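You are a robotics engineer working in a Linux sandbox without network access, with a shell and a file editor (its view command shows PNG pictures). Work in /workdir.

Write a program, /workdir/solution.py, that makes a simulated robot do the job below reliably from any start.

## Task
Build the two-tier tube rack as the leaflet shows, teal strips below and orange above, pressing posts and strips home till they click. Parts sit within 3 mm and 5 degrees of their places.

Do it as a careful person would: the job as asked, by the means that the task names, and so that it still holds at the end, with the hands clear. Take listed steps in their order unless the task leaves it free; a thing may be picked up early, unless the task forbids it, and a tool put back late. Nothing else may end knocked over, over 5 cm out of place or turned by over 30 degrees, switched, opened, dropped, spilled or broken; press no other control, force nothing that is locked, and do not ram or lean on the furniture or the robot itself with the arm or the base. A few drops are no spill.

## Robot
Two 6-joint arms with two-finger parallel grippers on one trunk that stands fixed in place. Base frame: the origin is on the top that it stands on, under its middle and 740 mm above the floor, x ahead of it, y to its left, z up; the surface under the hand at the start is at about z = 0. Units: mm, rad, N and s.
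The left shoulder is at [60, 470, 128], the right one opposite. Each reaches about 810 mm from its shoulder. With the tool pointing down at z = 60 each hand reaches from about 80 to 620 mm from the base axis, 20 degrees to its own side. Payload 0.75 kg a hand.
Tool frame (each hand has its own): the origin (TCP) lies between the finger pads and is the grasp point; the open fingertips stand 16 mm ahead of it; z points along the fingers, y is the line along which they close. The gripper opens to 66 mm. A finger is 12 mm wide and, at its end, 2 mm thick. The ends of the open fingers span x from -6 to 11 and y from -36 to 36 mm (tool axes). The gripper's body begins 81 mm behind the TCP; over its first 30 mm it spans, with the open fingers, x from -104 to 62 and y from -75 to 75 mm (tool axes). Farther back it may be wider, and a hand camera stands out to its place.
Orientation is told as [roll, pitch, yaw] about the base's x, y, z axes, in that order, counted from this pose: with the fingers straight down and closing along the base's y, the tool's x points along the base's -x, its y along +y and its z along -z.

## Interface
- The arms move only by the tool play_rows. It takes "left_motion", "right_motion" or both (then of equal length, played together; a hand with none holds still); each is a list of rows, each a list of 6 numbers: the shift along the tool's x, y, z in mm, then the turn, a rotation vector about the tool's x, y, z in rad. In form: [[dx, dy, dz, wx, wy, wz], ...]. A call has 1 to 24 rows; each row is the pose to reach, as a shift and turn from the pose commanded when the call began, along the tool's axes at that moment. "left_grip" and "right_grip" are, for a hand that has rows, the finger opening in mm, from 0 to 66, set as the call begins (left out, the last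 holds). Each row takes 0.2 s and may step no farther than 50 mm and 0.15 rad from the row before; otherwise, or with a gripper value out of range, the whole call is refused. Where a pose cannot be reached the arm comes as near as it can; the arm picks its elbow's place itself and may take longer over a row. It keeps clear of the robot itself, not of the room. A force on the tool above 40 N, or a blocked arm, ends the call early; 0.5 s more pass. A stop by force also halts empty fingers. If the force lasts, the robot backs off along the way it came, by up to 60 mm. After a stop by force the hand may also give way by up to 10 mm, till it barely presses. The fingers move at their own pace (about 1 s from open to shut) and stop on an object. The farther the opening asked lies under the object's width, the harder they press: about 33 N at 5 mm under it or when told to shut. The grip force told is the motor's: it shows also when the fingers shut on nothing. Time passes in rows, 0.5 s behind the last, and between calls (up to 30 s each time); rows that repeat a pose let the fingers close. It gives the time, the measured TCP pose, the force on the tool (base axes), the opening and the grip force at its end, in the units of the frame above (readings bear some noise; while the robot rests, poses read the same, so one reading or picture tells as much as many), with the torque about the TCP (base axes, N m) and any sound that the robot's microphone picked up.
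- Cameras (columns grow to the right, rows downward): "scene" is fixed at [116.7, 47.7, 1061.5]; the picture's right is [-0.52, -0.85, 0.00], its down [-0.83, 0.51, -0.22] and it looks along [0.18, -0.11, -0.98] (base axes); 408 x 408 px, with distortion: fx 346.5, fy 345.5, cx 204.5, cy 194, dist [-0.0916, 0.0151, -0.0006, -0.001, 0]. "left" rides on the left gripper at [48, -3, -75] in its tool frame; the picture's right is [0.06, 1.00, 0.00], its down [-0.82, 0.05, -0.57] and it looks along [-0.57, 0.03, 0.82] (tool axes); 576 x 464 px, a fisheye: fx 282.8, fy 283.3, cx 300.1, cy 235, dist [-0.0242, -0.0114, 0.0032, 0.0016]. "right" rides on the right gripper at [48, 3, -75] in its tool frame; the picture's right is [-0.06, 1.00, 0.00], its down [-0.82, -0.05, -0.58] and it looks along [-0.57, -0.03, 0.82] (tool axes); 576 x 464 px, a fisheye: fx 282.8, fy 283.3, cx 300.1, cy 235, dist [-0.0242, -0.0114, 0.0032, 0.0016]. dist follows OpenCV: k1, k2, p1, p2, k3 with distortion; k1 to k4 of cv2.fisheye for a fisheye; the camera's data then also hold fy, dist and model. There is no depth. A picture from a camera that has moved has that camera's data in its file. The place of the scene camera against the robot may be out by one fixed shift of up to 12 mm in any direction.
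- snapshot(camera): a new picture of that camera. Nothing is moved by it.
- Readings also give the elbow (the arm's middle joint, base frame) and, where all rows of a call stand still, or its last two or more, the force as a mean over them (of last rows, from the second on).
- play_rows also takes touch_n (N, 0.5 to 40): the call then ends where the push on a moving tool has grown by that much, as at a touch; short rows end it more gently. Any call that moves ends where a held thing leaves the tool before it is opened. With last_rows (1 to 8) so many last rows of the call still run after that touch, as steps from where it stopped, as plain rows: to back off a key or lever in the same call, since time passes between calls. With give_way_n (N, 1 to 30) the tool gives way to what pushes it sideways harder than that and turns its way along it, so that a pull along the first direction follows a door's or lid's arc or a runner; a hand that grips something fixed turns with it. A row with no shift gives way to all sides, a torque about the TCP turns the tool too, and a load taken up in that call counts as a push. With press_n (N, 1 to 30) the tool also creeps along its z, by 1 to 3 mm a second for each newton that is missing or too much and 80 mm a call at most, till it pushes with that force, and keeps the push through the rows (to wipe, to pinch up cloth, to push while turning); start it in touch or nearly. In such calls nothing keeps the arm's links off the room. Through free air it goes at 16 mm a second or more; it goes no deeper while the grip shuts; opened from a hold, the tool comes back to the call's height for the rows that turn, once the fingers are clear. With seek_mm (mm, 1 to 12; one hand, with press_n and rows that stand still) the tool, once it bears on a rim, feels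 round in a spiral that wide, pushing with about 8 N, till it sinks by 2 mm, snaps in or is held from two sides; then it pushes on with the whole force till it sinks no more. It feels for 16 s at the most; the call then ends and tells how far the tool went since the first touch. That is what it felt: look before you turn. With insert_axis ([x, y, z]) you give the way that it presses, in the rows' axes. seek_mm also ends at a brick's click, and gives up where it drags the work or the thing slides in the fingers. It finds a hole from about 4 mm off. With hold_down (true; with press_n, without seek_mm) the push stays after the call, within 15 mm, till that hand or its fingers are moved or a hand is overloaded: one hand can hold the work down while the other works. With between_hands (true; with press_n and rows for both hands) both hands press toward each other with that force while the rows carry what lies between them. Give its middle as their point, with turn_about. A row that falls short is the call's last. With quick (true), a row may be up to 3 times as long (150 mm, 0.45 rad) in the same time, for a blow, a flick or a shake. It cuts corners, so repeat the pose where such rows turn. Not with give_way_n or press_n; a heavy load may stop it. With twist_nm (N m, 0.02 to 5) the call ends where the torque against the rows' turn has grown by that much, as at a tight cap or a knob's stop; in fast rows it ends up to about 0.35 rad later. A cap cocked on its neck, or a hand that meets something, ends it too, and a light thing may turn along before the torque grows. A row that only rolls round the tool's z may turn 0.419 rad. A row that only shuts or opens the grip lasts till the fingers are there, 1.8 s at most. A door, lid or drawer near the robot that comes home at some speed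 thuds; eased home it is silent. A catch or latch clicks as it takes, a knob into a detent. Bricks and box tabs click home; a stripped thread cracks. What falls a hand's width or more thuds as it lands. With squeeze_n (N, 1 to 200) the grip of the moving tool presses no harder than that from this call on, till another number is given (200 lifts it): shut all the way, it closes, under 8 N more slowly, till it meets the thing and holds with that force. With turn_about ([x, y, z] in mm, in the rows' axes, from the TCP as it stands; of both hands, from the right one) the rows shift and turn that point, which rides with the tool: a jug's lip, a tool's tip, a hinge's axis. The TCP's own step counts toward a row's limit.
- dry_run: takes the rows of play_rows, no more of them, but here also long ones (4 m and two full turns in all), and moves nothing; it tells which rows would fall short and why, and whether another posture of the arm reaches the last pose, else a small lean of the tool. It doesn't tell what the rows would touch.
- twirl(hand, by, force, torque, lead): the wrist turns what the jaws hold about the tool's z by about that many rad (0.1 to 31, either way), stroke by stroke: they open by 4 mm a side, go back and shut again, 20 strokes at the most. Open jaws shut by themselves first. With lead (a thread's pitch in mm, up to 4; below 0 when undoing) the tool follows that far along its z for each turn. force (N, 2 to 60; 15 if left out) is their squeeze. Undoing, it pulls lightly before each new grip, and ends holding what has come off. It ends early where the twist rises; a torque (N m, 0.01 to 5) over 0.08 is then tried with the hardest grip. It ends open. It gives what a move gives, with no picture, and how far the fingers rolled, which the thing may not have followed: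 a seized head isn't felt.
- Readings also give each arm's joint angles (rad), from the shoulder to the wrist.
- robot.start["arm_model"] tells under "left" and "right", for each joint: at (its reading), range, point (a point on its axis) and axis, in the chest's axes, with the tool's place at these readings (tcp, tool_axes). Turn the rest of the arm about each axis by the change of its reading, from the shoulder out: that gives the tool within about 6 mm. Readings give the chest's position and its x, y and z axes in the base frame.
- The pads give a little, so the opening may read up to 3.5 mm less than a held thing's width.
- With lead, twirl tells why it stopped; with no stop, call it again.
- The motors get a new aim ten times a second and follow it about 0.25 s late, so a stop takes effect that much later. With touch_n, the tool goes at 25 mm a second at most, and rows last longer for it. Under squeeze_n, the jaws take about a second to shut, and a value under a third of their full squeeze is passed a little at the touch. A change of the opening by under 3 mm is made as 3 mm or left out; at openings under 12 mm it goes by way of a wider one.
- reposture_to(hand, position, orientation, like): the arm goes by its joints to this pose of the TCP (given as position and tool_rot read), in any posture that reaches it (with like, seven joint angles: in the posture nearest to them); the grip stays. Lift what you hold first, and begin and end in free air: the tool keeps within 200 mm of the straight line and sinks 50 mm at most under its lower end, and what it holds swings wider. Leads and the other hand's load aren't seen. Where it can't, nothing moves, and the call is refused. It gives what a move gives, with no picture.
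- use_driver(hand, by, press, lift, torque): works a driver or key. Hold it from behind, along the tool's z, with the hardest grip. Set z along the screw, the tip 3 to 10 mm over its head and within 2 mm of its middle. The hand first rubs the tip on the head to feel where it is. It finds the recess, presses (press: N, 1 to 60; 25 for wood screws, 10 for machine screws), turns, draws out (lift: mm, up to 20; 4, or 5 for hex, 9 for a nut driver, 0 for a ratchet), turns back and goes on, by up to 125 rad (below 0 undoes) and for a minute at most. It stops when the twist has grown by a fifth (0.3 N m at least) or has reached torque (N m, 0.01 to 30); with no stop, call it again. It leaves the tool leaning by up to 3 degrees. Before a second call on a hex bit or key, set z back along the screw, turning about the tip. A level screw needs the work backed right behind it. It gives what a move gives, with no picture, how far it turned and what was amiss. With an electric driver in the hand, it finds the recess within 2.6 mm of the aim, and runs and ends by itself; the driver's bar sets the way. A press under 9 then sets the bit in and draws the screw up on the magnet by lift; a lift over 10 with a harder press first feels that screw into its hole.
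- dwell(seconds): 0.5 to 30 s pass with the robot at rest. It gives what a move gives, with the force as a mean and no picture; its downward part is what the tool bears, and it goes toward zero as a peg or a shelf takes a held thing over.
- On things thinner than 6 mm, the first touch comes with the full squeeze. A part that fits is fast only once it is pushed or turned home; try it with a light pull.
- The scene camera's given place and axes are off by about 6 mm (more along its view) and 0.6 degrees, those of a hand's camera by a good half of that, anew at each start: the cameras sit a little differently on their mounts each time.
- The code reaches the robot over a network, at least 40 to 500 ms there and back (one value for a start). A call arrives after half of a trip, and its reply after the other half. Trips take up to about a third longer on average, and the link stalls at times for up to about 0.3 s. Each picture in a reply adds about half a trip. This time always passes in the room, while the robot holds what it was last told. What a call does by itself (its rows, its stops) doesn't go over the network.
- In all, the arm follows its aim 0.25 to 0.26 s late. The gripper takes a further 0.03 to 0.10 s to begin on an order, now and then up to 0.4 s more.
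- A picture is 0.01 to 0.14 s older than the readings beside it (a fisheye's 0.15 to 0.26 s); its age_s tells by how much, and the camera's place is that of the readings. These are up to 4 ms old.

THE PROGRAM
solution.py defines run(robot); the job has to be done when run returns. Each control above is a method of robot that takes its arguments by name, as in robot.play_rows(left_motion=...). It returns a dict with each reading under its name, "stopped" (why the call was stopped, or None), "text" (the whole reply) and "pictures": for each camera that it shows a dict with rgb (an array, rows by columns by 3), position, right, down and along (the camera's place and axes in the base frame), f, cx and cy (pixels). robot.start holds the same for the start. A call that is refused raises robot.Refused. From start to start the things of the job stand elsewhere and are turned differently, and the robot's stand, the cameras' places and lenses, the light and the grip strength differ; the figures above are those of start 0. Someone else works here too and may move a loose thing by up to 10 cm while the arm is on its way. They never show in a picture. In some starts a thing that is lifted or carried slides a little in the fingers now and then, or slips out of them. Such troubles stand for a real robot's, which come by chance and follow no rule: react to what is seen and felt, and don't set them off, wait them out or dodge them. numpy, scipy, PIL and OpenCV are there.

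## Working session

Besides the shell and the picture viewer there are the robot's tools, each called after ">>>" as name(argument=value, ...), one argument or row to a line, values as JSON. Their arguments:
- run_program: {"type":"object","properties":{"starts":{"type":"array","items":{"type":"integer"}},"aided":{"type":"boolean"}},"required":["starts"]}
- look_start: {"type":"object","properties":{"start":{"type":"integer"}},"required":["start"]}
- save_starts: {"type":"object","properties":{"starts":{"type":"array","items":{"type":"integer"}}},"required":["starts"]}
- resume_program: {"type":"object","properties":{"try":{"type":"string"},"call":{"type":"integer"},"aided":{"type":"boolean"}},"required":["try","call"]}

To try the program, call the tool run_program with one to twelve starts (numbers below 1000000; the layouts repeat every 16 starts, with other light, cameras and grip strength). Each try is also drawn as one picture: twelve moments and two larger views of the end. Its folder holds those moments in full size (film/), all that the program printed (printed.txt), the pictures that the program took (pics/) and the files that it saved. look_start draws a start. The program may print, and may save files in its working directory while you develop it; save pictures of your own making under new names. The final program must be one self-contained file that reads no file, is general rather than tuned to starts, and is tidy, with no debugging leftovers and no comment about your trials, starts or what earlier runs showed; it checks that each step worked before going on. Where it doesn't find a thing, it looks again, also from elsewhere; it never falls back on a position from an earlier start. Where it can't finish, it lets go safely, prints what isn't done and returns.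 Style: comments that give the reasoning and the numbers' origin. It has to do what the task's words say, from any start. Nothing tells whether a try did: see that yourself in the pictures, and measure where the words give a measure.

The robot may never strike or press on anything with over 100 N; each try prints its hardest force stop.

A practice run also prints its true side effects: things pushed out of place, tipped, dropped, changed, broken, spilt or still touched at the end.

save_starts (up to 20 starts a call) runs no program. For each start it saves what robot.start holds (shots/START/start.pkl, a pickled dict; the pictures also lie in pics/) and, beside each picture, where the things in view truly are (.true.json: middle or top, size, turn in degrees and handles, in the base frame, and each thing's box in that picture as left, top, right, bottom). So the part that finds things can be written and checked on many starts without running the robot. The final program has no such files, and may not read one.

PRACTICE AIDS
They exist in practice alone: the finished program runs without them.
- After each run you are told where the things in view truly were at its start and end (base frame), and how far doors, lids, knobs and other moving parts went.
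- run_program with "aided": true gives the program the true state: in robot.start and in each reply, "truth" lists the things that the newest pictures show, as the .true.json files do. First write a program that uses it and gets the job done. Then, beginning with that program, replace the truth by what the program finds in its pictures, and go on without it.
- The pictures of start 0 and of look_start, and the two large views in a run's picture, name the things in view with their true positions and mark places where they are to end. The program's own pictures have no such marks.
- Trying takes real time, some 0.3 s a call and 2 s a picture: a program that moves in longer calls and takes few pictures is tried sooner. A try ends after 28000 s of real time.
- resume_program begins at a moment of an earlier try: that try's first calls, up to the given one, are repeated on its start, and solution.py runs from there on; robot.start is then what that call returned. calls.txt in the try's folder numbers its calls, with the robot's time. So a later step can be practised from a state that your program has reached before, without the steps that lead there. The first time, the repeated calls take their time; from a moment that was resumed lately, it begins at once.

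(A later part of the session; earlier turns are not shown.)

```bash
cd /workdir; cat src/c_shapes.py src/d_arm.py
```

```text
# ---------------------------------------------------------------- the kit
# Sizes in mm, measured in close pictures of the parts. The rack's axes: x along the tubes, y along
# the rails, z up from the table under its middle.

PLATE_TOP = 6.0
RAIL_X = 105.0          # the rails' middle lines
RAIL_TOP = 24.5         # above a rail's foot
POCKET_FLOOR = 11.6
POCKET_PITCH = 28.0
POST_Y = 87.0
PIN_Y = 42.0
POST_FOOT = 6.0         # a post's lower end, in its socket and in the wooden block alike
UPPER_FOOT = 118.0      # an upper rail's foot
TUBE_LENGTH, POST_LENGTH, TUBE_RADIUS = 220.0, 130.0, 6.0


def plate_shape():
    s, a, b, r, z = Shape(WHITE), 122.0, 104.0, 12.7, PLATE_TOP
    s.box((-a, r - b, 0), (a, b - r, z))
    s.box((r - a, -b, 0), (a - r, b, z))
    for k in (1, -1):
        s.line((k * a, r - b, z), (k * a, b - r, z), -k * X, -3 * Z, 30)
        s.line((r - a, k * b, z), (a - r, k * b, z), -k * Y, -3 * Z, 40)
    for i, (u, v) in enumerate([(1, 1), (-1, 1), (-1, -1), (1, -1)]):
        s.arc((u * (a - r), v * (b - r), z), r, (-1, 0), (0, -3), 4, span=(i * np.pi / 2, (i + 1) * np.pi / 2))
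    return s


def rail_shape(upper):
    """A rail with its back wall towards +x. An upper one stands on its bosses, whose sockets face down."""
    s, side, wall, end, top, floor = Shape(BLACK), 9.93, 5.93, 75.6, RAIL_TOP, POCKET_FLOOR
    foot, boss_top = (1.5, 24.6) if upper else (0.0, 20.0)
    s.box((-side, -end, foot), (side, end, floor))
    s.box((wall, -end, foot), (side, end, top))
    ys = np.r_[-end, np.add.outer(np.arange(-2, 3) * POCKET_PITCH, [-6.57, 6.57]).ravel(), end]
    for a, b in ys.reshape(-1, 2):
        s.box((-side, a, foot), (side, b, top))
        s.line((-side, a + 1, top), (-side, b - 1, top), X, -Z, 3)
    for a, b in ys[1:-1].reshape(-1, 2):
        s.line((-side, a + 1, floor), (-side, b - 1, floor), X, -Z, 3)
        s.line((wall, a + 1, top), (wall, b - 1, top), X, -Z, 3, RECESS)
        for y, k in ((a, -1), (b, 1)):
            s.line((1 - side, y, top), (wall - 1, y, top), k * Y, -Z, 3, RECESS)
            s.line((-side, y, floor + 1), (-side, y, top - 1), k * Y, X, 2, RECESS)
    s.line((side, -end, top), (side, end, top), -X, -Z, 26)
    for k in (1, -1):
        s.line((k * side, -end, foot), (k * side, end, foot), Z, -k * X, 26)
        s.line((-side, k * end, top), (side, k * end, top), -k * Y, -Z, 5)
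        for x in (side, -side):
            s.line((x, k * end, 3), (x, k * end, top - 2), -k * Y, -np.sign(x) * X, 3)
        s.cylinder(0, k * POST_Y, 10.05, 0, boss_top, 5)
        s.arc((0, k * POST_Y, boss_top), 10.05, (-1, 0), (0, -1), 18)
        s.arc((0, k * POST_Y, 0), 10.05, (0, 1), (-1, 0), 18)
        if not upper:
            s.arc((0, k * POST_Y, boss_top), 7.4, (1, 0), (0, -1), 10, RECESS)
        s.cylinder(0, k * PIN_Y, 2.6, top - 1, 32.0, 2)
    return s


def strip_shape(hue):
    """A strip along y, with the rib that serves as its handle."""
    s = Shape(hue)
    for a, b, low, top, n in ((9.95, 72.0, 1.5, 8.1, 26), (5.6, 27.8, 7.0, 13.7, 10)):
        s.box((-a, -b, low), (a, b, top))
        for k in (1, -1):
            s.line((k * a, -b, top), (k * a, b, top), -k * X, -Z, n, CREASE)
            s.line((1 - a, k * b, top), (a - 1, k * b, top), -k * Y, -Z, int(a * 0.8), CREASE)
    for k in (1, -1):
        s.line((k * 9.95, -72, 1.5), (k * 9.95, 72, 1.5), 6.6 * Z, -k * X, 13)
        s.line((-9, k * 72, 1.5), (9, k * 72, 1.5), 6.6 * Z, -k * Y, 4)
        s.arc((0, k * PIN_Y, 8.1), 3.0, (1, 0), (0, -1), 10, RECESS)
    return s


def rod_shape(length, top_only=False):
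    """A tube or post along z, about its middle."""
    s = Shape(STEEL)
    s.cylinder(0, 0, TUBE_RADIUS, -length / 2, length / 2, 0 if top_only else int(length / 5))
    for k in (1,) if top_only else (1, -1):
        s.arc((0, 0, k * length / 2), TUBE_RADIUS, (0, -k), (-1, 0), 16)
        s.arc((0, 0, k * length / 2), 5.35, (1, 0), (0, -k), 16, RECESS)
    return s


def sleeve_shape(length):
    """A rod in the rack, a little too thick: it also blots out the rack's edges right beside it."""
    s = Shape(STEEL)
    s.cylinder(0, 0, TUBE_RADIUS + 1.5, -length / 2 - 1.5, length / 2 + 1.5)
    return s


PLATE, LOWER_RAIL, UPPER_RAIL = plate_shape(), rail_shape(False), rail_shape(True)
STRIPS = {hue: strip_shape(hue) for hue in HUE}
TUBE, POST = rod_shape(TUBE_LENGTH), rod_shape(POST_LENGTH)


def rail_place(side, height):
    """A rail on the rack's side +1 or -1, its pockets facing inward."""
    return pose((side * RAIL_X, 0, height), rot_z(0 if side > 0 else np.pi))


def standing_at(x, y):
    """The place of an upright post."""
    return pose((x, y, POST_FOOT + POST_LENGTH / 2), rot_y(-np.pi / 2))


BASE = [(PLATE, pose())] + [(LOWER_RAIL, rail_place(side, PLATE_TOP)) for side in (1, -1)]

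# A loose part's own axes: x along it, z up from its underside (a rod's: from its middle line); a rail's
# back wall is on the -y side.
ALONG = pose(rotation=rot_z(-np.pi / 2))
PIECES = {"tube": [(TUBE, pose(rotation=rot_y(np.pi / 2)))], "post": [(POST, pose(rotation=rot_y(np.pi / 2)))],
          "teal strip": [(STRIPS[TEAL], ALONG)], "orange strip": [(STRIPS[ORANGE], ALONG)],
          "rail": [(UPPER_RAIL, ALONG)]}
LENGTH = {"tube": TUBE_LENGTH, "post": POST_LENGTH, "teal strip": 144.0, "orange strip": 144.0, "rail": 194.0}
RODS = ("tube", "post")
SLEEVES = {kind: [(sleeve_shape(LENGTH[kind]), pose(rotation=rot_y(np.pi / 2)))] for kind in RODS}
# Seen from above, a standing post mirrors the ground around it all the way up; only its top shows well.
STANDING_POST = [(rod_shape(POST_LENGTH, top_only=True), pose(rotation=rot_y(np.pi / 2)))]


# ---------------------------------------------------------------- the fingers
# Tool axes, with y counted from the fingertip's inner edge; triangulated from pictures at several openings.

TIP = 16.0              # the fingertips stand this far ahead of the TCP
FINGER_OUTLINE = np.array([(8.3, 0, TIP), (8.3, 1.7, TIP), (19.2, 25.8, -38.5), (28, 27, -47), (31, 29, -58),
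                           (20, 70, -70), (-45, 60, -85), (-45, 12, -85), (-27.1, 7.1, -54), (-1.6, 0, TIP)])
KNUCKLE_OUTLINE = np.array([(20, 7, -39), (28.5, 7, -48), (28.5, 27, -48), (20, 27, -60), (20, 9, -60)])


def finger_shape(k):
    s, outline = Shape(FINGER), FINGER_OUTLINE * [1, k, 1]
    s.line(outline[0] - 0.5 * X, outline[-1] + 0.5 * X, k * Y, k * Y, 6)
    s.line(outline[-1], 0.15 * outline[-1] + 0.85 * outline[-2], k * Y, k * Y, 24)
    s.line(outline[1], 0.3 * outline[1] + 0.7 * outline[2], -X, -X, 16)
    return s


def fingers(opening):
    return [(finger_shape(k), pose((0, k * opening / 2, 0))) for k in (1, -1)]


def finger_mask(picture, mount, opening):
    """The pixels that the fingers hide, with a margin of 3."""
    mask = np.zeros((picture.height, picture.width), np.uint8)
    for k in (1, -1):
        for outline in (FINGER_OUTLINE, KNUCKLE_OUTLINE):
            corners = (outline + [0, opening / 2, 0]) * [1, k, 1]
            points = np.linspace(corners, np.roll(corners, -1, 0), 8, endpoint=False, axis=1).reshape(-1, 3)
            cv2.fillPoly(mask, [np.rint(picture.pixels(apply(inverse(mount), points))).astype(np.int32)], 1)
    return cv2.dilate(mask, cv2.getStructuringElement(cv2.MORPH_ELLIPSE, (7, 7)))


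# ---------------------------------------------------------------- the arms
# Six joints: waist, shoulder (from upright), elbow (from stretched), forearm roll, wrist pitch, wrist roll.
# Lengths and ranges come from the robot's arm model; the ranges are kept clear of the stops, of the
# stretched elbow and of the straight wrist, where small moves of the tool need large ones of the joints.

UPPER_ARM, FOREARM, HAND = 305.9, 300.0, 199.8
ARM_KINK = 0.1974       # the upper arm is L-shaped: its chord leans this much at a reading of 0
JOINT_LOW = np.array([-2.2, -1.2, 0.36, -1.9, 0.25, -2.9])
JOINT_HIGH = np.array([2.2, 1.33, 2.6, 1.9, 2.08, 2.9])
COMMAND_LOW, COMMAND_HIGH = JOINT_LOW - [0.1, 0.1, 0.16, 0.1, 0.15, 0.1], JOINT_HIGH + 0.08
DOWN = np.diag([-1.0, 1.0, -1.0])       # the tool's axes at roll = pitch = yaw = 0
SIGN = {"left": 1, "right": -1}
SHOULDER, SINK_STEP = np.eye(6)[1], 0.0065


def shoulder_of(side):
    return np.array([60.0, 470.0 * SIGN[side], 128.0])


def chain(shoulder, q):
    """The elbow, the wrist, the joints' axes and the tool's pose."""
    waist = rot_z(q[0])
    upper, fore = waist @ rot_y(q[1]), waist @ rot_y(q[1] + q[2])
    hand = fore @ rot_z(q[3]) @ rot_y(q[4]) @ rot_z(q[5])
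    elbow = shoulder + UPPER_ARM * upper[:, 2]
    wrist = elbow + FOREARM * fore[:, 2]
    axes = np.array([Z, waist[:, 1], waist[:, 1], fore[:, 2], (fore @ rot_z(q[3]))[:, 1], hand[:, 2]])
    return elbow, wrist, axes, pose(wrist + HAND * hand[:, 2], hand)


def tool_at(shoulder, q):
    return chain(shoulder, q)[3]


def jacobian(shoulder, q, point):
    """How a point carried by the tool shifts and how the tool turns with each joint, in base axes."""
    elbow, wrist, axes, _ = chain(shoulder, q)
    return np.r_[np.cross(axes, point - np.array([shoulder, shoulder, elbow, wrist, wrist, wrist])).T, axes.T]


def joints_for(shoulder, T):
    """The elbow-up joint angles for a tool pose, or for many; out of reach, the elbow comes out stretched."""
    wrist = T[..., :3, 3] - HAND * T[..., :3, 2] - shoulder
    x, y, z = np.moveaxis(wrist, -1, 0)
    elbow = np.arccos(np.clip((x * x + y * y + z * z - UPPER_ARM ** 2 - FOREARM ** 2) / (2 * UPPER_ARM * FOREARM), -1, 1))
    waist = np.arctan2(y, x)
    lean = np.arctan2(np.hypot(x, y), z) - np.arctan2(FOREARM * np.sin(elbow), UPPER_ARM + FOREARM * np.cos(elbow))
    along, across = pointing(waist, lean + elbow), pointing(waist + np.pi / 2, np.pi / 2 + 0 * waist)
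    M = np.stack([np.cross(across, along), across, along], -2) @ T[..., :3, :3]
    return np.stack([waist, lean, elbow, np.arctan2(M[..., 1, 2], M[..., 0, 2]), np.arccos(np.clip(M[..., 2, 2], -1, 1)),
                     np.arctan2(M[..., 2, 1], -M[..., 2, 0])], -1)


def pointing(azimuth, lean):
    return np.stack([np.cos(azimuth) * np.sin(lean), np.sin(azimuth) * np.sin(lean), np.cos(lean)], -1)


def between(A, B, share):
    """A pose on the straight way from A to B."""
    return nudged(A, share * step_to(A, B))


class Calibration:
    """A Kalman filter for what the motors' readings leave out, and for where the rack stands.

    Each arm has six joint offsets, a fixed error at the tool, and a further one that drifts as the arm
    travels. Every picture of the rack measures the camera against the rack and so corrects them all.
    """

    OFFSETS = np.array([0.02, 0.025, 0.03, 0.04, 0.05, 0.05])       # "mostly 2 to 6 degrees" in all
    FIXED = np.array([1.5, 1.0, 1.5, 0.005, 0.005, 0.005])          # the camera mount's turn is about 0.3 degrees
    DRIFT = np.array([0.9, 0.9, 0.9, 0.003, 0.003, 0.003])          # what a fit of the above leaves over
    RACK = slice(36, 39)

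    def __init__(self):
        self.state = np.zeros(39)
        self.cov = spread(*np.tile(np.r_[self.OFFSETS, self.FIXED, self.DRIFT], 2), 15, 15, 0.04)

    def part(self, side, index):
        first = 6 * index + (0 if side == "left" else 18)
        return slice(first, first + 6)

    def offsets(self, side):
        return self.state[self.part(side, 0)]

    def tool_error(self, side):
        return nudged(np.eye(4), self.state[self.part(side, 1)] + self.state[self.part(side, 2)])

    @property
    def rack(self):
        x, y, yaw = self.state[self.RACK]
        return pose((x, y, 0), rot_z(yaw))

    def set_rack(self, place, sigmas):
        self.state[self.RACK] = place[0, 3], place[1, 3], np.arctan2(place[1, 0], place[0, 0])
        self.cov[self.RACK] = self.cov[:, self.RACK] = 0
        self.loosen_rack(sigmas)

    def loosen_rack(self, sigmas):
        self.cov[self.RACK, self.RACK] += spread(*sigmas)

    def travelled(self, side, distance):
        kept, drift = np.exp(-distance / 400), self.part(side, 2)
        self.state[drift] *= kept
        self.cov[drift] *= kept
        self.cov[:, drift] *= kept
        self.cov[drift, drift] += spread(*self.DRIFT) * (1 - kept ** 2)

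    def sensitivity(self, arm, q, with_rack):
        """How the state moves the arm's camera, as a step along the camera's axes."""
        tool = arm.true_pose(q)
        camera = tool @ arm.mount
        back = np.kron(np.eye(2), camera[:3, :3].T)

        def carried_by(T):
            axes = T[:3, :3].T
            return back @ np.block([[axes.T, np.cross(axes, camera[:3, 3] - T[:3, 3]).T], [np.zeros((3, 3)), axes.T]])

        H = np.zeros((6, 39))
        H[:, self.part(arm.side, 0)] = back @ jacobian(arm.shoulder, q + self.offsets(arm.side), camera[:3, 3])
        H[:, self.part(arm.side, 1)] = H[:, self.part(arm.side, 2)] = carried_by(tool)
        if with_rack:
            H[:, self.RACK] = -carried_by(pose(self.rack[:3, 3]))[:, [0, 1, 5]]
        return H

    def camera_cov(self, arm, q, with_rack):
        H = self.sensitivity(arm, q, with_rack)
        return H @ self.cov @ H.T + spread(0.15, 0.15, 0.15, 0.0007, 0.0007, 0.0007)    # the readings' noise

    def learn(self, arm, q, camera, cov):
        """Takes over a camera pose (against the rack) that was fitted with camera_cov as its prior."""
        prior = self.camera_cov(arm, q, True)
        gain = self.cov @ self.sensitivity(arm, q, True).T @ np.linalg.inv(prior)
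        self.state = self.state + gain @ step_to(arm.true_pose(q) @ arm.mount, camera)
        self.cov = self.cov + gain @ (cov - prior) @ gain.T


class Setback(Exception):
    """Something went wrong that another attempt may put right."""


class Arm:
    """Moves one arm by its joint readings, making up for the joints' sag and friction.

    A joint comes to rest at command + sag - friction * direction; both are estimated from every move.
    """

    FRICTION = np.array([0.0045, 0.013, 0.012, 0.003, 0.003, 0.003])    # half the dead band seen at reversals
    STIFFNESS = np.array([43e3, 265e3, 227e3, 100e3, 80e3, 10e3])        # N mm/rad: torque readings against lag

    def __init__(self, robot, side, calibration):
        self.robot, self.side, self.calibration = robot, side, calibration
        self.shoulder = shoulder_of(side)
        self.clicked = False
        self.wall = 110.0 if side == "right" else np.inf    # from the shoulder; the survey measures it
        self.note(robot.start)
        self.command, self.load = self.q.copy(), None       # the load's place is in tool axes
        self.direction, self.white = np.zeros(6), np.zeros(2)
        self.play = np.column_stack([[0, 0.012, 0.007, 0, 0, 0], self.FRICTION])
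        self.play_cov = np.array([spread(0.006, 0.3 * f) for f in self.FRICTION])
        self.lens = Picture(robot.start["pictures"][side])
        self.mount = self.read_mount = inverse(self.read_pose(robot.start)) @ self.lens.place

    def read_pose(self, reply):
        return pose(reply[self.side + "_position"],
                    Rotation.from_euler("xyz", reply[self.side + "_tool_rot"]).as_matrix() @ DOWN)

    def note(self, reply):
        self.reply = reply
        # The pose and the joint angles are read with noise of their own, about 0.2 mm each: take the mean.
        k, angles = -SIGN[self.side], np.array(reply[self.side + "_joint angles"])[[0, 1, 3, 4, 5, 6]]
        by_angles = angles * [k, 1, 1, k, 1, k] + [0, ARM_KINK, -ARM_KINK, 0, 0, 0]
        by_pose = joints_for(self.shoulder, self.read_pose(reply))
        self.q = (by_angles + by_pose) / 2 if np.abs(by_pose - by_angles).max() < 0.02 else by_angles
        self.opening = reply[self.side + "_grip_width"]
        self.force = np.array(reply[self.side + "_ft_force"], float)
        self.clicked |= "heard: snap" in reply.get("text", "")

    def true_pose(self, q=None):
        q = self.q if q is None else q
        return tool_at(self.shoulder, q + self.calibration.offsets(self.side)) @ self.calibration.tool_error(self.side)

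    def joints(self, T):
        """The readings at which the tool truly has this pose."""
        flange = T @ inverse(self.calibration.tool_error(self.side))
        return joints_for(self.shoulder, flange) - self.calibration.offsets(self.side)

    def elbow_room(self, q):
        """A folded arm's upper link, 100 mm wide, sticks out backward: it nears the wall as the waist turns inward."""
        lean, inward = q[..., 1] - ARM_KINK, -SIGN[self.side] * q[..., 0]
        return self.wall - (20 * np.cos(lean) - 300 * np.sin(lean)) * np.sin(inward) - 50 * np.abs(np.cos(inward))

    def off_wall(self, q):
        """The upper link brought forward till it is clear of the wall; the hand keeps its direction and rises."""
        while self.elbow_room(q) < 0 and q[1] < ARM_KINK:
            q = q + [0, 0.01, -0.01, 0, 0, 0]
        return q

    def slack(self, q):
        """How far the joints are from the nearest end of their ranges, or from the wall, in rad."""
        return np.minimum(np.minimum(q - JOINT_LOW, JOINT_HIGH - q).min(-1), self.elbow_room(q) / 100)

    def take_command(self):
        """Rows count from the commanded pose, which no reading tells; a move to a stated pose makes it known."""
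        self.command = np.clip(self.q - self.play[:, 0], COMMAND_LOW, COMMAND_HIGH)
        T = tool_at(self.shoulder, self.command)
        self.note(self.robot.reposture_to(
            hand=self.side, position=T[:3, 3].tolist(), like=list(self.reply[self.side + "_joint angles"]),
            orientation=Rotation.from_matrix(T[:3, :3] @ DOWN).as_euler("xyz").tolist()))

    def send(self, commands, grip=None, **options):
        """Plays commanded joint angles as rows, split where a row would be too long. False if they fell short."""
        way, last = [], self.command
        for q in np.clip(commands, COMMAND_LOW, COMMAND_HIGH):
            step = step_to(tool_at(self.shoulder, last), tool_at(self.shoulder, q))
            count = int(max(np.linalg.norm(step[:3]) / 46, np.linalg.norm(step[3:]) / 0.14)) + 1
            way += list(np.linspace(last, q, count + 1)[1:])
            last = q
        if grip is not None:
            options[self.side + "_grip"] = float(grip)
        for first in range(0, len(way), 24):
            chunk, start, before = way[first:first + 24], tool_at(self.shoulder, self.command), self.q
            options[self.side + "_motion"] = [step_to(start, tool_at(self.shoulder, q)).tolist() for q in chunk]
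            self.note(self.robot.play_rows(**options))
            self.calibration.travelled(self.side, np.abs(self.q - before) @ [400, 500, 400, 150, 200, 150])
            self.command = chunk[-1]
            if self.reply["stopped"]:
                self.command = self.q.copy()
                raise Setback(self.reply["stopped"])
            if self.load and self.opening < 5:
                raise Setback("the part has slipped out of the fingers")
            if "out of reach" in self.reply["text"]:
                self.take_command()
                return False
        return True

    def follow(self, targets, grip=None, hold=0, free=True, **options):
        """Leads the readings through the targets. A joint that hardly has to move is left to its friction."""
        commands, before, last = [], self.q, self.q
        for q in targets:
            self.direction = np.sign(q - last) * (np.abs(q - last) > 0.0008)
            last = np.where(self.direction != 0, q, last)
            commands.append(last - self.play[:, 0] + self.direction * self.play[:, 1])
        done = self.send(commands + commands[-1:] * hold, grip, **options)
        if done and free:
            self.learn_play(self.direction != 0, self.q - before)
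        return done

    def learn_play(self, driven, moved):
        for j in np.flatnonzero(driven):
            # The sag goes with the posture. A joint that stuck shows only that its friction is at least the lag.
            self.play_cov[j, 0, 0] += min(0.02 * np.abs(moved[[1, 2, j]]).sum(), 0.006) ** 2 + 0.0007 ** 2
            stuck = 0.0015 * (abs(moved[j]) < 0.0007)
            h = np.array([1, -self.direction[j]])
            gain = self.play_cov[j] @ h / (h @ self.play_cov[j] @ h + 0.0013 ** 2)
            self.play[j] += gain * (self.q[j] - self.command[j] - stuck * self.direction[j] - h @ self.play[j])
            self.play_cov[j] -= np.outer(gain, h @ self.play_cov[j])

    def swing_way(self, start, goal):
        """Readings from start to goal with all joints turning evenly, in as few rows as may be."""
        for count in range(1, 80):
            way = np.linspace(start, goal, count + 1)
            poses = [tool_at(self.shoulder, q) for q in way]
            steps = (step_to(a, b) for a, b in zip(poses, poses[1:]))
            if all(np.linalg.norm(s[:3]) < 42 and np.linalg.norm(s[3:]) < 0.13 for s in steps):
                break
        return [self.off_wall(q) for q in way[1:]]

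    def swing(self, q, **options):
        return self.follow(self.swing_way(self.q, q), **options)

    def line(self, T, pace=25.0, **options):
        """Straight to a true pose, by `pace` mm a row."""
        start = self.true_pose()
        step = step_to(start, T)
        count = int(max(np.linalg.norm(step[:3]), 300 * np.linalg.norm(step[3:])) / pace) + 1
        return self.follow([self.joints(between(start, T, (i + 1) / count)) for i in range(count)], **options)

    def settle(self, T, points, tolerance, tries=5):
        """Corrects till the given points of the tool's frame are within tolerance (per base axis) of their aims."""
        for attempt in range(tries + 1):
            miss = apply(T, points) - apply(self.true_pose(), points)
            if np.linalg.norm(miss / tolerance, axis=1).max() < 1:
                return True
            if attempt < tries:
                self.line(T, hold=1)
        return False

    def poised(self, q):
        """The command that leaves the joints at these readings, the shoulder just about to move down."""
        return q - self.play[:, 0] + SHOULDER * self.play[1, 1]

    def rates(self, point, q=None):
        """How a point (base axes) that the tool carries moves with each joint."""
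        return jacobian(self.shoulder, (self.q if q is None else q) + self.calibration.offsets(self.side), point)[:3]

    def sink(self, point, most):
        """Lowers a point (base axes) till it meets something, by `most` mm at the most.

        The shoulder moves alone: were the other joints driven too, they would push the hand aside once it is
        stopped. A step is about 3 mm, and a touch ends with a push of 3 to 8 N.
        """
        rest, drop = self.q, -self.rates(point)[2]
        for count in range(1, int(most / drop[1] / SINK_STEP) + 2):
            before = self.q
            self.send([self.poised(rest) + SHOULDER * SINK_STEP * count] * 2)
            say("        sink", round(drop @ (self.q - before), 1), round(drop[1] * SINK_STEP, 1), self.force[2])
            # The first step may be spent on taking up the friction.
            if count > 1 and drop @ (self.q - before) < 0.4 * drop[1] * SINK_STEP or self.clicked:
                return

    def press(self, rest, point, forces):
        """From the readings `rest`, pushes straight down at a point (base axes) with each force in turn, a row for each.

        The joints are springs: each is commanded past its reading by its share of the load, so the hand stays put.
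        """
        self.send([self.poised(rest) - force * self.rates(point, rest)[2] / self.STIFFNESS for force in forces])

    def grip(self, opening, rows=1, **options):
        return self.send([self.command] * rows, opening, **options)

    def snapshot(self):
        return Shot(self.robot.snapshot(camera=self.side)["pictures"][self.side], self)

    def find_fingers(self, picture):
        """The camera sits about 3 mm off its stated place; the fingers in its picture show by how much."""
        body = Body(fingers(self.opening), inverse(self.read_mount), spread(4, 4, 4, 0.005, 0.005, 0.005), carried=True)
        align(picture, np.eye(4), np.zeros((6, 6)), [body], searches=3)
        if body.support > 0.7:
            self.mount = inverse(body.place)
        return body.support > 0.7
```

```bash
cd /workdir; cat src/e_find.py src/f_plan.py
```

```text
# ---------------------------------------------------------------- finding things on the table

CELL = 2.0      # mm a pixel in a plan view
GROUND = np.stack(np.meshgrid(np.arange(-60, 760, CELL), np.arange(-780, 560, CELL), indexing="ij"), -1)


class Shot(Picture):
    """A hand camera's picture with its fingers masked; the arm's calibration gives `camera` and `cov`."""

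    def __init__(self, data, arm):
        super().__init__(data)
        self.arm, self.q = arm, arm.q
        self.mask = finger_mask(self, arm.mount, arm.opening)
        self.locate()

    def locate(self):
        self.camera = self.arm.true_pose(self.q) @ self.arm.mount
        self.cov = self.arm.calibration.camera_cov(self.arm, self.q, False)

    @property
    def white(self):
        return self.arm.white

    def shows(self, points, camera=None):
        uv = self.pixels(apply(inverse(self.camera if camera is None else camera), points))
        return self.inside(uv, 8) & (self.colours(uv[None], self.mask)[0] == 0)

    def range_of(self, place):
        return np.linalg.norm(place[:3, 3] - self.camera[:3, 3])


class PlanView:
    """A picture laid out on a level plane as (log brightness, log red/green, log blue/green)."""

    def __init__(self, picture, height):
        camera, white, self.height = picture.camera, picture.white, height
        points = np.dstack([GROUND, np.full(GROUND.shape[:2], float(height))])
        uv = picture.pixels(apply(inverse(camera), points))
        # Beyond 55 degrees from the vertical, things hide each other and a pixel covers several mm.
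        steep = np.linalg.norm(GROUND - camera[:2, 3], axis=-1) < 1.43 * (camera[2, 3] - height)
        valid = picture.inside(uv) & steep & (picture.colours(uv, picture.mask) == 0)
        r, g, b = np.moveaxis(np.log(picture.colours(uv, picture.rgb.astype(np.float32)) + 8), -1, 0)
        top, left, rows, columns = np.array(cv2.boundingRect(valid.astype(np.uint8)))[[1, 0, 3, 2]]
        self.crop = np.s_[top:top + max(rows, 1), left:left + max(columns, 1)]
        self.image = np.dstack([(r + g + b) / 3, r - g - white[0], b - g - white[1], valid])[self.crop].astype(np.float32)
        self.corner = GROUND[top, left]

    def turned(self, angle):
        """The view resampled with its rows running along `angle`, and the map from (row, column) to base x, y."""
        axes = np.array([[-np.sin(angle), np.cos(angle)], [np.cos(angle), np.sin(angle)]]).T
        size = np.ceil(np.abs(axes.T) @ self.image.shape[:2]).astype(int) + 2
        shift = np.array(self.image.shape[:2]) / 2 - axes @ size / 2
        warp = np.column_stack([axes, shift])[::-1][:, [1, 0, 2]]
        image = cv2.warpAffine(self.image, warp, tuple(size[::-1].tolist()),
                               flags=cv2.INTER_LINEAR | cv2.WARP_INVERSE_MAP)
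        return image, np.column_stack([CELL * axes, self.corner + CELL * shift])


def box_mean(image, along, across):
    return cv2.blur(image, (int(along / CELL) | 1, int(across / CELL) | 1), borderType=cv2.BORDER_CONSTANT)


def both_sides(image, distance, axis=0):
    return np.roll(image, int(distance / CELL), axis), np.roll(image, -int(distance / CELL), axis)


def ramp(x, low, high):
    return np.clip((x - low) / (high - low), 0, 1)


def best_peaks(score, to_base, angle, least):
    rows, columns = np.nonzero((score > least) & (score == cv2.dilate(score, np.ones((9, 31), np.uint8))))
    return [(score[r, c], to_base @ [r, c, 1], angle) for r, c in zip(rows, columns)]


def find_plates(view):
    """Places where a bright plate lies between two dark rails, the likeliest first."""
    found = []
    for angle in np.arange(0, np.pi, np.pi / 36):
        image, to_base = view.turned(angle)
        valid = (image[..., 3] > 0.99).astype(np.float32)

        def level(along, across):
            seen = box_mean(valid, along, across)
            return np.where(seen > 0.3, box_mean(image[..., 0] * valid, along, across) / (seen + 1e-6), np.nan)

        rails = np.fmax(*both_sides(level(16, 170), RAIL_X, 1))
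        rims = np.fmin(*both_sides(level(150, 24), 86))
        beyond = np.fmax(*both_sides(level(150, 20), 122))
        middle = level(150, 150)
        score = np.minimum(middle, rims) - rails + 1.5 * np.minimum(rims - beyond, 0.5)
        found += best_peaks(np.nan_to_num(score).astype(np.float32), to_base, angle, 0.5)
    return [pose((*xy, 0), rot_z(angle)) for _, xy, angle in sorted(found, key=lambda f: -f[0])]


def bar_evidence(image, kind):
    """How much each pixel looks like the middle line of such a part lying along the rows, from 0 to 1.

    Against the white plate, the table has red/green -0.06 and blue/green -0.07, wood 0.25 and -0.5,
    steel 0 and 0.04; the strips' red/green is beyond 0.6 either way; a rail is half as bright as the table.
    """
    core = box_mean(image, 10, 6)
    light, red, blue = core[..., 0], core[..., 1], core[..., 2]
    if kind in RODS:
        sides = [np.max([ramp(blue - s[..., 2], 0.02, 0.07), ramp(np.abs(red - s[..., 1]), 0.12, 0.25),
                         ramp(np.abs(light - s[..., 0]), 0.15, 0.35) * ramp(blue, -0.03, 0.01)], axis=0)
                 for s in both_sides(core, 12)]
        around = np.minimum(*both_sides(light, 22))
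        return (np.minimum(*sides) * ramp(blue, -0.12, -0.04) * ramp(np.abs(red), 0.25, 0.12)
                * ramp(light - around, -0.6, -0.35))
    if kind == "rail":
        wide = box_mean(image[..., 0], 14, 18)
        return ramp(np.minimum(*both_sides(light, 22)) - wide, 0.15, 0.5) * ramp(np.abs(red), 0.25, 0.12)
    coloured = ramp(image[..., 1] * (1 if kind == "orange strip" else -1), 0.42, 0.6)
    return box_mean(coloured, 2, 18) - np.minimum(*both_sides(box_mean(coloured, 2, 6), 20))


def find_bars(view, kinds):
    """Parts lying flat: (score, kind, place). A part scores by the share of its length that shows."""
    found = []
    for angle in np.arange(0, np.pi, np.pi / 60):
        image, to_base = view.turned(angle)
        valid = box_mean(image[..., 3], 10, 26) > 0.99
        for kind in kinds:
            evidence, length = bar_evidence(image, kind) * valid, LENGTH[kind]
            overrun = np.maximum(*both_sides(box_mean(evidence, 24, 2), length / 2 + 16, 1))
            score = box_mean(1.3 * evidence - 0.3 * valid, length, 6) - 0.2 * overrun
            for value, xy, _ in best_peaks(score.astype(np.float32), to_base, angle, 0.33):
                found.append((value, kind, pose((*xy, view.height if kind in RODS else 0), rot_z(angle))))
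    return found


def find_post_tops(shots):
    """Standing posts: a dark hole at a post's height that several pictures agree on."""
    votes, views = np.zeros(GROUND.shape[:2]), np.zeros(GROUND.shape[:2])
    for shot in shots:
        view = PlanView(shot, POST_FOOT + POST_LENGTH)
        light, size = view.image[..., 0], cv2.getStructuringElement(cv2.MORPH_ELLIPSE, (9, 9))
        hole = cv2.morphologyEx(cv2.GaussianBlur(light, (0, 0), 1.0), cv2.MORPH_BLACKHAT, size)
        valid = cv2.erode(view.image[..., 3], size, borderValue=0)
        votes[view.crop] += valid * cv2.GaussianBlur(cv2.dilate(ramp(hole, 0.15, 0.7), np.ones((3, 3))), (0, 0), 0.7)
        views[view.crop] += valid
    score = (votes / (views + 1.2)).astype(np.float32)
    peaks = (score > 0.25) & (score == cv2.dilate(score, np.ones((13, 13), np.uint8)))
    return [(value, "post", standing_at(*xy)) for value, xy in zip(score[peaks], GROUND[peaks])]


class Thing(Body):
    """A loose part, one in the rack (placed in the rack's axes), or a held one (in the tool's)."""

    def __init__(self, kind, place, cov=None, held=False):
        super().__init__(PIECES[kind], place, cov)
        self.kind, self.length = kind, LENGTH[kind]
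        self.misses = 0.0       # for each grasp, a cost for the times that it has failed
        self.source = None      # where a held part was taken from
        if kind == "post" and self.standing and not held:
            self.pieces, self.place = STANDING_POST, standing_at(*place[:2, 3])

    @property
    def standing(self):
        return abs(self.place[2, 0]) > 0.8

    def line(self, count=2):
        return apply(self.place, np.outer(np.linspace(-0.5, 0.5, count), X * self.length))

    def doubt(self, scale=1.0):
        """How far off a place from a plan view may be: strips and rails lie flat, rods may lie on other things."""
        if self.standing:       # in the block; its ring tells little about its height
            return spread(0.5, 3 * scale, 3 * scale, 0, 0.01, 0.01)
        if self.kind in RODS:
            return spread(8 * scale, 4 * scale, 6, 0, 0.04, 0.03 * scale)
        return spread(5 * scale, 4 * scale, 1, 0.01, 0.01, 0.04 * scale)

    def overlaps(self, other, gap):
        """Whether a good part of this thing lies within `gap` of the other's middle line."""
        points = apply(inverse(other.place), self.line(9))
        off = np.hypot(np.maximum(np.abs(points[:, 0]) - other.length / 2, 0),
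                       np.hypot(points[:, 1], points[:, 2] * other.standing))
        if self.standing:
            off = np.linalg.norm((self.line(9) - other.place[:3, 3])[:, :2], axis=1)
        return (off < gap).mean() > 0.4

    def fit(self, shots, others=()):
        """Refines the pose picture by picture, the fullest view first; gives the share of edges found."""
        shares = [shot.shows(self.line(7)).mean() / shot.range_of(self.place) for shot in shots]
        seen = found = 0
        hiding = [Body(other.pieces, other.place, traced=False) for other in others]
        for i in np.argsort(shares)[::-1][:4]:
            if shares[i] > 0.5 * max(shares):
                _, cov = align(shots[i], shots[i].camera, shots[i].cov, [self] + hiding, shots[i].mask)
                self.cov = cov[6:12, 6:12]
                seen, found = seen + self.seen, found + self.seen * self.support
        self.seen, self.support = seen, found / max(seen, 1)
        return self.support


# ---------------------------------------------------------------- keeping clear

def disc(radius):
    return cv2.getStructuringElement(cv2.MORPH_ELLIPSE, (2 * int(radius / CELL) + 1,) * 2)


def cells_of(points):
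    return np.clip(np.rint((points[..., :2] - GROUND[0, 0]) / CELL).astype(int), 0, np.array(GROUND.shape[:2]) - 1)


def paint(heights, a, b, half):
    """Raises the heights within `half` of the line from a to b to that line."""
    a, b = np.asarray(a, float), np.asarray(b, float)
    low, high = cells_of(np.minimum(a, b) - half), cells_of(np.maximum(a, b) + half) + 1
    window = np.s_[low[0]:high[0], low[1]:high[1]]
    offset, along = GROUND[window] - a[:2], (b - a)[:2]
    share = np.clip(offset @ along / (along @ along + 1e-6), 0, 1)
    near = np.linalg.norm(offset - share[..., None] * along, axis=-1) <= half
    heights[window] = np.maximum(heights[window], near * (a[2] + share * (b[2] - a[2])))


def paint_thing(heights, kind, place):
    half = LENGTH[kind] / 2
    if abs(place[2, 0]) > 0.8:
        top = apply(place, np.sign(place[2, 0]) * half * X)
        paint(heights, top, top, 7)
    elif kind in RODS:
        paint(heights, *apply(place, [(-half, 0, 0), (half, 0, 0)]) + 5 * Z, 5.5)
    else:
        low = (half - 9, 9.5, RAIL_TOP) if kind == "rail" else (half - 9, 9.5, 8.1)
        high = (PIN_Y, 3, 34) if kind == "rail" else (23, 5, 13.7)
        for x, width, top in (low, high):
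            paint(heights, *apply(place, [(-x, 0, top), (x, 0, top)]), width)


def furniture(views):
    """The heights of walls, leaflet and the robot's own feet, and where wood (cradles, post block) stands."""
    bare, wood, seen = np.zeros((3,) + GROUND.shape[:2], np.float32)
    for view in views:
        _, red, blue, valid = np.moveaxis(cv2.blur(view.image, (5, 5)), -1, 0)
        valid = valid > 0.99
        bare[view.crop] += valid & ((red + blue < -0.06) & (red - blue < 0.2) | (red > 0.45))   # or an orange strip
        wood[view.crop] += valid & (red > 0.1) & (blue < -0.25) & (red < 0.45)
        seen[view.crop] += valid
    bare = cv2.morphologyEx((bare > 0.3 * seen).astype(np.uint8), cv2.MORPH_OPEN, disc(8))
    bare = cv2.morphologyEx(bare, cv2.MORPH_CLOSE, disc(16)) > 0
    wood = cv2.morphologyEx((wood > 0.45 * seen).astype(np.uint8), cv2.MORPH_OPEN, disc(6))
    x, y = np.moveaxis(GROUND, -1, 0)
    # Where the green table ends ahead, a leaflet leans back; where it ends at a side, something tall stands.
    last_x = np.where(bare, x, 520).max(0, initial=520)
    heights = np.clip(1.6 * (x - last_x), 0, 300).astype(np.float32)
    heights[y < np.where(bare, y, -570).min(1, keepdims=True, initial=-570)] = 600
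    heights[(y > 530) & (x > 250)] = 350
    paint(heights, (0, 0, 600), (-60, 0, 600), 50)      # the pole between the arms
    for side in SIGN:
        foot = shoulder_of(side) * [1, 1, 0]
        paint(heights, foot + 14 * Z, foot + 14 * Z, 108)
        paint(heights, foot + 180 * Z, foot + 180 * Z - 60 * X, 72)
    return heights, cv2.morphologyEx(wood, cv2.MORPH_CLOSE, disc(10)) > 0


class Relief:
    """The heights of all that stands on the table, widened by 2, 8 and 20 mm. Going straight up is always free."""

    def __init__(self, heights):
        self.levels = [cv2.dilate(heights, disc(radius)) for radius in (2, 8, 20)]

    def depths(self, points):
        """For each set of points, how far its deepest one is under each of the three reliefs."""
        at = cells_of(points)
        at = at[..., 0] * GROUND.shape[1] + at[..., 1]
        return [np.maximum(level.ravel()[at] - np.maximum(points[..., 2], 0), 0).max(-1) for level in self.levels]

    def cost(self, points):
        touch, close, near = self.depths(points)
        return (6 * np.minimum(touch / 2, 1) + 0.3 * np.minimum(touch, 60) + 2 * np.minimum(close / 8, 1)
                + np.minimum(near / 20, 1) + 0.8 * np.maximum(0.5 - points[..., 2].min(-1), 0))


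def grid_of(*axes):
    return np.stack(np.meshgrid(*axes), -1).reshape(-1, len(axes))


def hand_points(opening):
    """Points on the hand, in tool axes, as one hand's camera shows the other. The fingers flare backward."""
    back = np.array([0, 4, 9, 16, 26, 38, 52, 66.0])[:, None]
    parts = [np.hstack([x + dx * back, k * (opening / 2 + y + dy * back), TIP - back])
             for k in (1, -1) for x, dx in ((-1.6, -0.41), (3.3, -0.05), (8.3, 0.31)) for y, dy in ((0, 0.1), (1.7, 0.42))]
    return np.concatenate(parts + [
        grid_of([-19, -6, 8, 21], np.linspace(-75, 75, 12), [-81]),     # the crossbar that the fingers slide on
        grid_of([-19, 21], np.linspace(-75, 75, 7), [-103]),
        grid_of([-36, 38], [-20, 0, 20], [-85, -135]),
        grid_of([-104, -90, -76, -62], [-25, -8, 8, 25], [-107]),       # the housing opposite the camera
        grid_of([-110], [-25, 0, 25], [-130]),
        grid_of([48, 66], [-12, 0, 12], [-66, -88]),                    # the camera
        grid_of([-32, 0, 32], [-34, 34], [-160, -200])])


def arm_points(arm, tools, q, carried):
    """Points carried by the tool, with some under the forearm, for a stack of tool poses and their readings."""
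    elbow = arm.shoulder + UPPER_ARM * pointing(q[:, 0], q[:, 1])
    along = pointing(q[:, 0], q[:, 1] + q[:, 2])
    forearm = elbow[:, None] + np.linspace(100, FOREARM, 7)[:, None] * along[:, None] - 42 * Z
    return np.concatenate([apply(tools, carried), forearm], 1)


def strain(arm, q):
    slack = arm.slack(q)
    return np.where(slack > 0, 3 * np.maximum(1 - slack / 0.2, 0) ** 2, np.inf)


def pose_costs(arm, tools, opening, relief, lift):
    """For tool poses that must be reached from `lift` above: a cost for lack of room and for joints near their ends."""
    q = arm.joints(tools)
    cost = np.maximum(strain(arm, q), strain(arm, arm.joints(shifted(tools, lift * Z))))
    ok = np.isfinite(cost)
    if ok.any():
        cost[ok] += relief.cost(arm_points(arm, tools[ok], q[ok], hand_points(opening)))
    return cost


# ---------------------------------------------------------------- choosing a grasp

# A strip's opening is less than its width, so the fingertips come to rest on its shoulders beside the rib.
OPENING = {"tube": 24, "post": 26, "teal strip": 16.5, "orange strip": 16.5, "rail": 33}
WIDTH = {"tube": 12, "post": 12, "teal strip": 11.2, "orange strip": 11.2, "rail": 19.9}
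LIFT = 45.0     # straight up by this much frees a part from the block, the cradle or the rack


def grasp(tilt, along, depth, height=0.0):
    """The tool in a part's axes: leaning by `tilt`, the fingers' middle line meets (along, 0, height) `depth` behind the tips."""
    R = rot_y(-tilt) @ DOWN
    return pose((along, 0, height) - R @ [3.3, 0, TIP - depth], R)


def grasps_for(kind):
    """Tool poses in the part's axes, and what speaks against each: leaning, holding off the middle, holding shallowly."""
    found = []
    if kind == "post":
        # Held near its top, leaning to the side on which the camera still looks down at the rack. At about
        # 29 degrees the camera would look along the post and not see its lower end.
        for lean, depth in grid_of(np.radians([-12, 0, 10, 18, 39, 46, 54, 62]), [2, 9]):
            found.append((grasp(np.pi / 2 - lean, 20 - POST_LENGTH / 2, depth), ((lean - 0.15) / 0.5) ** 2 + 4 * (depth < 5)))
    for tilt in np.radians([0, 10, -10, 20, -20, 30, -30, 40, -40] if kind != "post" else []):
        corner = 5 * abs(np.sin(tilt))      # a leaning fingertip's lower corner is this far under its middle
        if kind == "tube":
            for along, (under, shallow) in [(a, u) for a in (0, 20, -20, 40, -40) for u in ((9, 0), (5.2, 0.5), (3.8, 2))]:
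                found.append((grasp(tilt, along, (under - corner) / np.cos(tilt)), (tilt / 0.5) ** 2 + (along / 32) ** 2 + shallow))
        else:
            # A strip is held by its rib, the tips just over its shoulders; a rail by the solid part under its pockets.
            tips, places = (3.0, (0, 14, -14, 28, -28)) if kind == "rail" else (8.7, (0, 10, -10, 18, -18))
            for along in places:
                found.append((grasp(tilt, along, 0, tips + corner), (tilt / 0.4) ** 2 + (along / 14) ** 2))
    if kind == "rail":
        found += [(pose(rotation=rot_z(np.pi)) @ G, cost) for G, cost in found]
    return np.array([G for G, _ in found]), np.array([cost for _, cost in found])


def turns_for(kind):
    """The turns that leave a part as it is, and what speaks against holding it so."""
    ends = [np.eye(3)] if kind == "rail" else [np.eye(3), rot_z(np.pi)]
    rolls = {"tube": np.radians([0, 9, -9, 18, -18, 27, -27]), "post": np.arange(24) * np.pi / 12}.get(kind, [0.0])
    return (np.array([pose(rotation=rot_x(roll) @ end) for end in ends for roll in rolls]),
            np.array([(roll / 0.25) ** 2 * (kind == "tube") for _ in ends for roll in rolls]))


GRASPS = {kind: grasps_for(kind) for kind in PIECES}
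TURNS = {kind: turns_for(kind) for kind in PIECES}


def upright(kind, place):
    """A part's place; a lying rod's is rolled so that its z points up."""
    along = place[:3, 0]
    if kind not in RODS or abs(along[2]) > 0.8:
        return place
    across = unit(np.cross(Z, along))
    return pose(place[:3, 3], np.column_stack([along, across, np.cross(along, across)]))


def holds(arms, kind, place, relief):
    """For each arm, and each grasp of a part at this place, the best of the part's equal poses: (costs, poses)."""
    (turns, dislike), grasps = TURNS[kind], GRASPS[kind][0]
    places = upright(kind, place) @ turns
    tools = (places[None] @ grasps[:, None]).reshape(-1, 4, 4)
    costs = {arm: pose_costs(arm, tools, OPENING[kind], relief, LIFT).reshape(len(grasps), -1) + dislike for arm in arms}
    return {arm: (cost.min(1), places[cost.argmin(1)]) for arm, cost in costs.items()}


class Plan:
    """The best way to move a part, given the holds at both ends: the arm, the grasp, and the part's two poses."""

    def __init__(self, thing, starts, ends, seat=None):
        grasps, dislike = GRASPS[thing.kind]
        costs = {arm: starts[arm][0] + ends[arm][0] + dislike + thing.misses for arm in starts}
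        self.arm = min(costs, key=lambda arm: costs[arm].min())
        i = costs[self.arm].argmin()
        self.thing, self.ends, self.seat, self.cost = thing, ends, seat, costs[self.arm][i]
        self.grasp, self.source, self.target = grasps[i], starts[self.arm][1][i], ends[self.arm][1][i]


# ---------------------------------------------------------------- ways and viewpoints

def raised(arm, q, by):
    """Readings with the tool higher by so much; where the arm is too short for that, it draws the hand in."""
    T = shifted(arm.true_pose(q), by * Z)
    inward = unit((arm.shoulder - T[:3, 3]) * [1, 1, 0])
    readings = arm.joints(np.array([shifted(T, inward * d) for d in np.arange(0, 200, 4)]))
    return arm.off_wall(np.clip(readings[np.argmax(readings[:, 2] > JOINT_LOW[2])], JOINT_LOW, JOINT_HIGH))


def way_to(arm, goal, relief, carried):
    """Readings that lead up, across and down to the goal, no higher than is needed to stay well clear."""
    def swept(way):
        return arm_points(arm, np.array([arm.true_pose(q) for q in way]), np.array(way), carried)

    ends = arm.q, goal
    lows = swept(ends)[..., 2].min(1)
    # A longer way also keeps above any lying part (34 mm), for it may have been moved.
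    floor = 44 if np.linalg.norm(step_to(*map(arm.true_pose, ends))[:3]) > 120 else 14
    best = None
    for level in np.arange(min(lows), 330, 20):
        up, down = [[raised(arm, q, h) for h in np.linspace(0, level - low, int((level - low) / 30) + 2)]
                    if level > low else [q] for q, low in zip(ends, lows)]
        count = int(np.abs(up[-1] - down[-1]) @ [30, 30, 25, 10, 12, 8]) + 2
        points = swept([arm.off_wall(q) for q in np.linspace(up[-1], down[-1], count)])
        # Near a wall the ends themselves are within the margin; no height helps there.
        _, close, near = relief.depths(points - 14 * Z)
        risk = (close.max() + np.where(near < 150, near, 0).max() + max(floor - points[..., 2].min(), 0)
                + relief.depths(swept(up + down))[0].max())
        if best is None or risk < best[0] - 1:
            # The arm trails its command, so it is given a row's time to reach each corner.
            best = risk, up[1:] + up[1:][-1:] + arm.swing_way(up[-1], down[-1]) + down[1:][-1:] + down[-2::-1]
        if risk == 0:
            break
    return best[1]


def vantage(arm, points, near, relief, carried, opening, rng, distance=220):
    """Readings close to `near` at which the camera shows most of the points; each call draws other candidates."""
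    count = 1500
    turns = Rotation.from_rotvec(rng.normal(size=(count, 3)) * rng.uniform(0.02, 0.5, (count, 1))).as_matrix()
    tools = np.tile(np.eye(4), (count, 1, 1))
    tools[:, :3, :3] = turns @ arm.true_pose(near)[:3, :3]
    # The camera sees from 12 degrees on its own side of the tool's z to 25 on the other, and on between the fingers.
    sight = unit(np.column_stack([rng.uniform(-0.7, 0.1, count), rng.normal(0, 0.12, count), np.ones(count)]))
    ranges = distance * rng.uniform(0.8, 1.7, count)
    tools[:, :3, 3] = points.mean(0) - np.einsum("nij,nj->ni", tools[:, :3, :3], sight * ranges[:, None] + arm.mount[:3, 3])
    q = arm.joints(tools)
    ok = arm.slack(q) > 0.02
    if not ok.any():
        return None
    tools, q, ranges = tools[ok], q[ok], ranges[ok]
    cameras = tools @ arm.mount
    rays = points - cameras[:, None, :3, 3]
    uv = arm.lens.pixels(rays @ cameras[:, :3, :3])
    shown = arm.lens.inside(uv, 22) & (arm.lens.colours(uv, finger_mask(arm.lens, arm.mount, opening - 6)) == 0)
    cost = (14 * (1 - shown.mean(1)) + np.abs(q - near) @ [3, 2, 2, 2.5, 2.5, 1.5] + 2 * ranges / distance + 0.3 * strain(arm, q)
            + 4 * (1 + unit(rays.mean(1))[:, 2]) + 5 * relief.cost(arm_points(arm, tools, q, carried) - 22 * Z))
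    return q[cost.argmin()]
```

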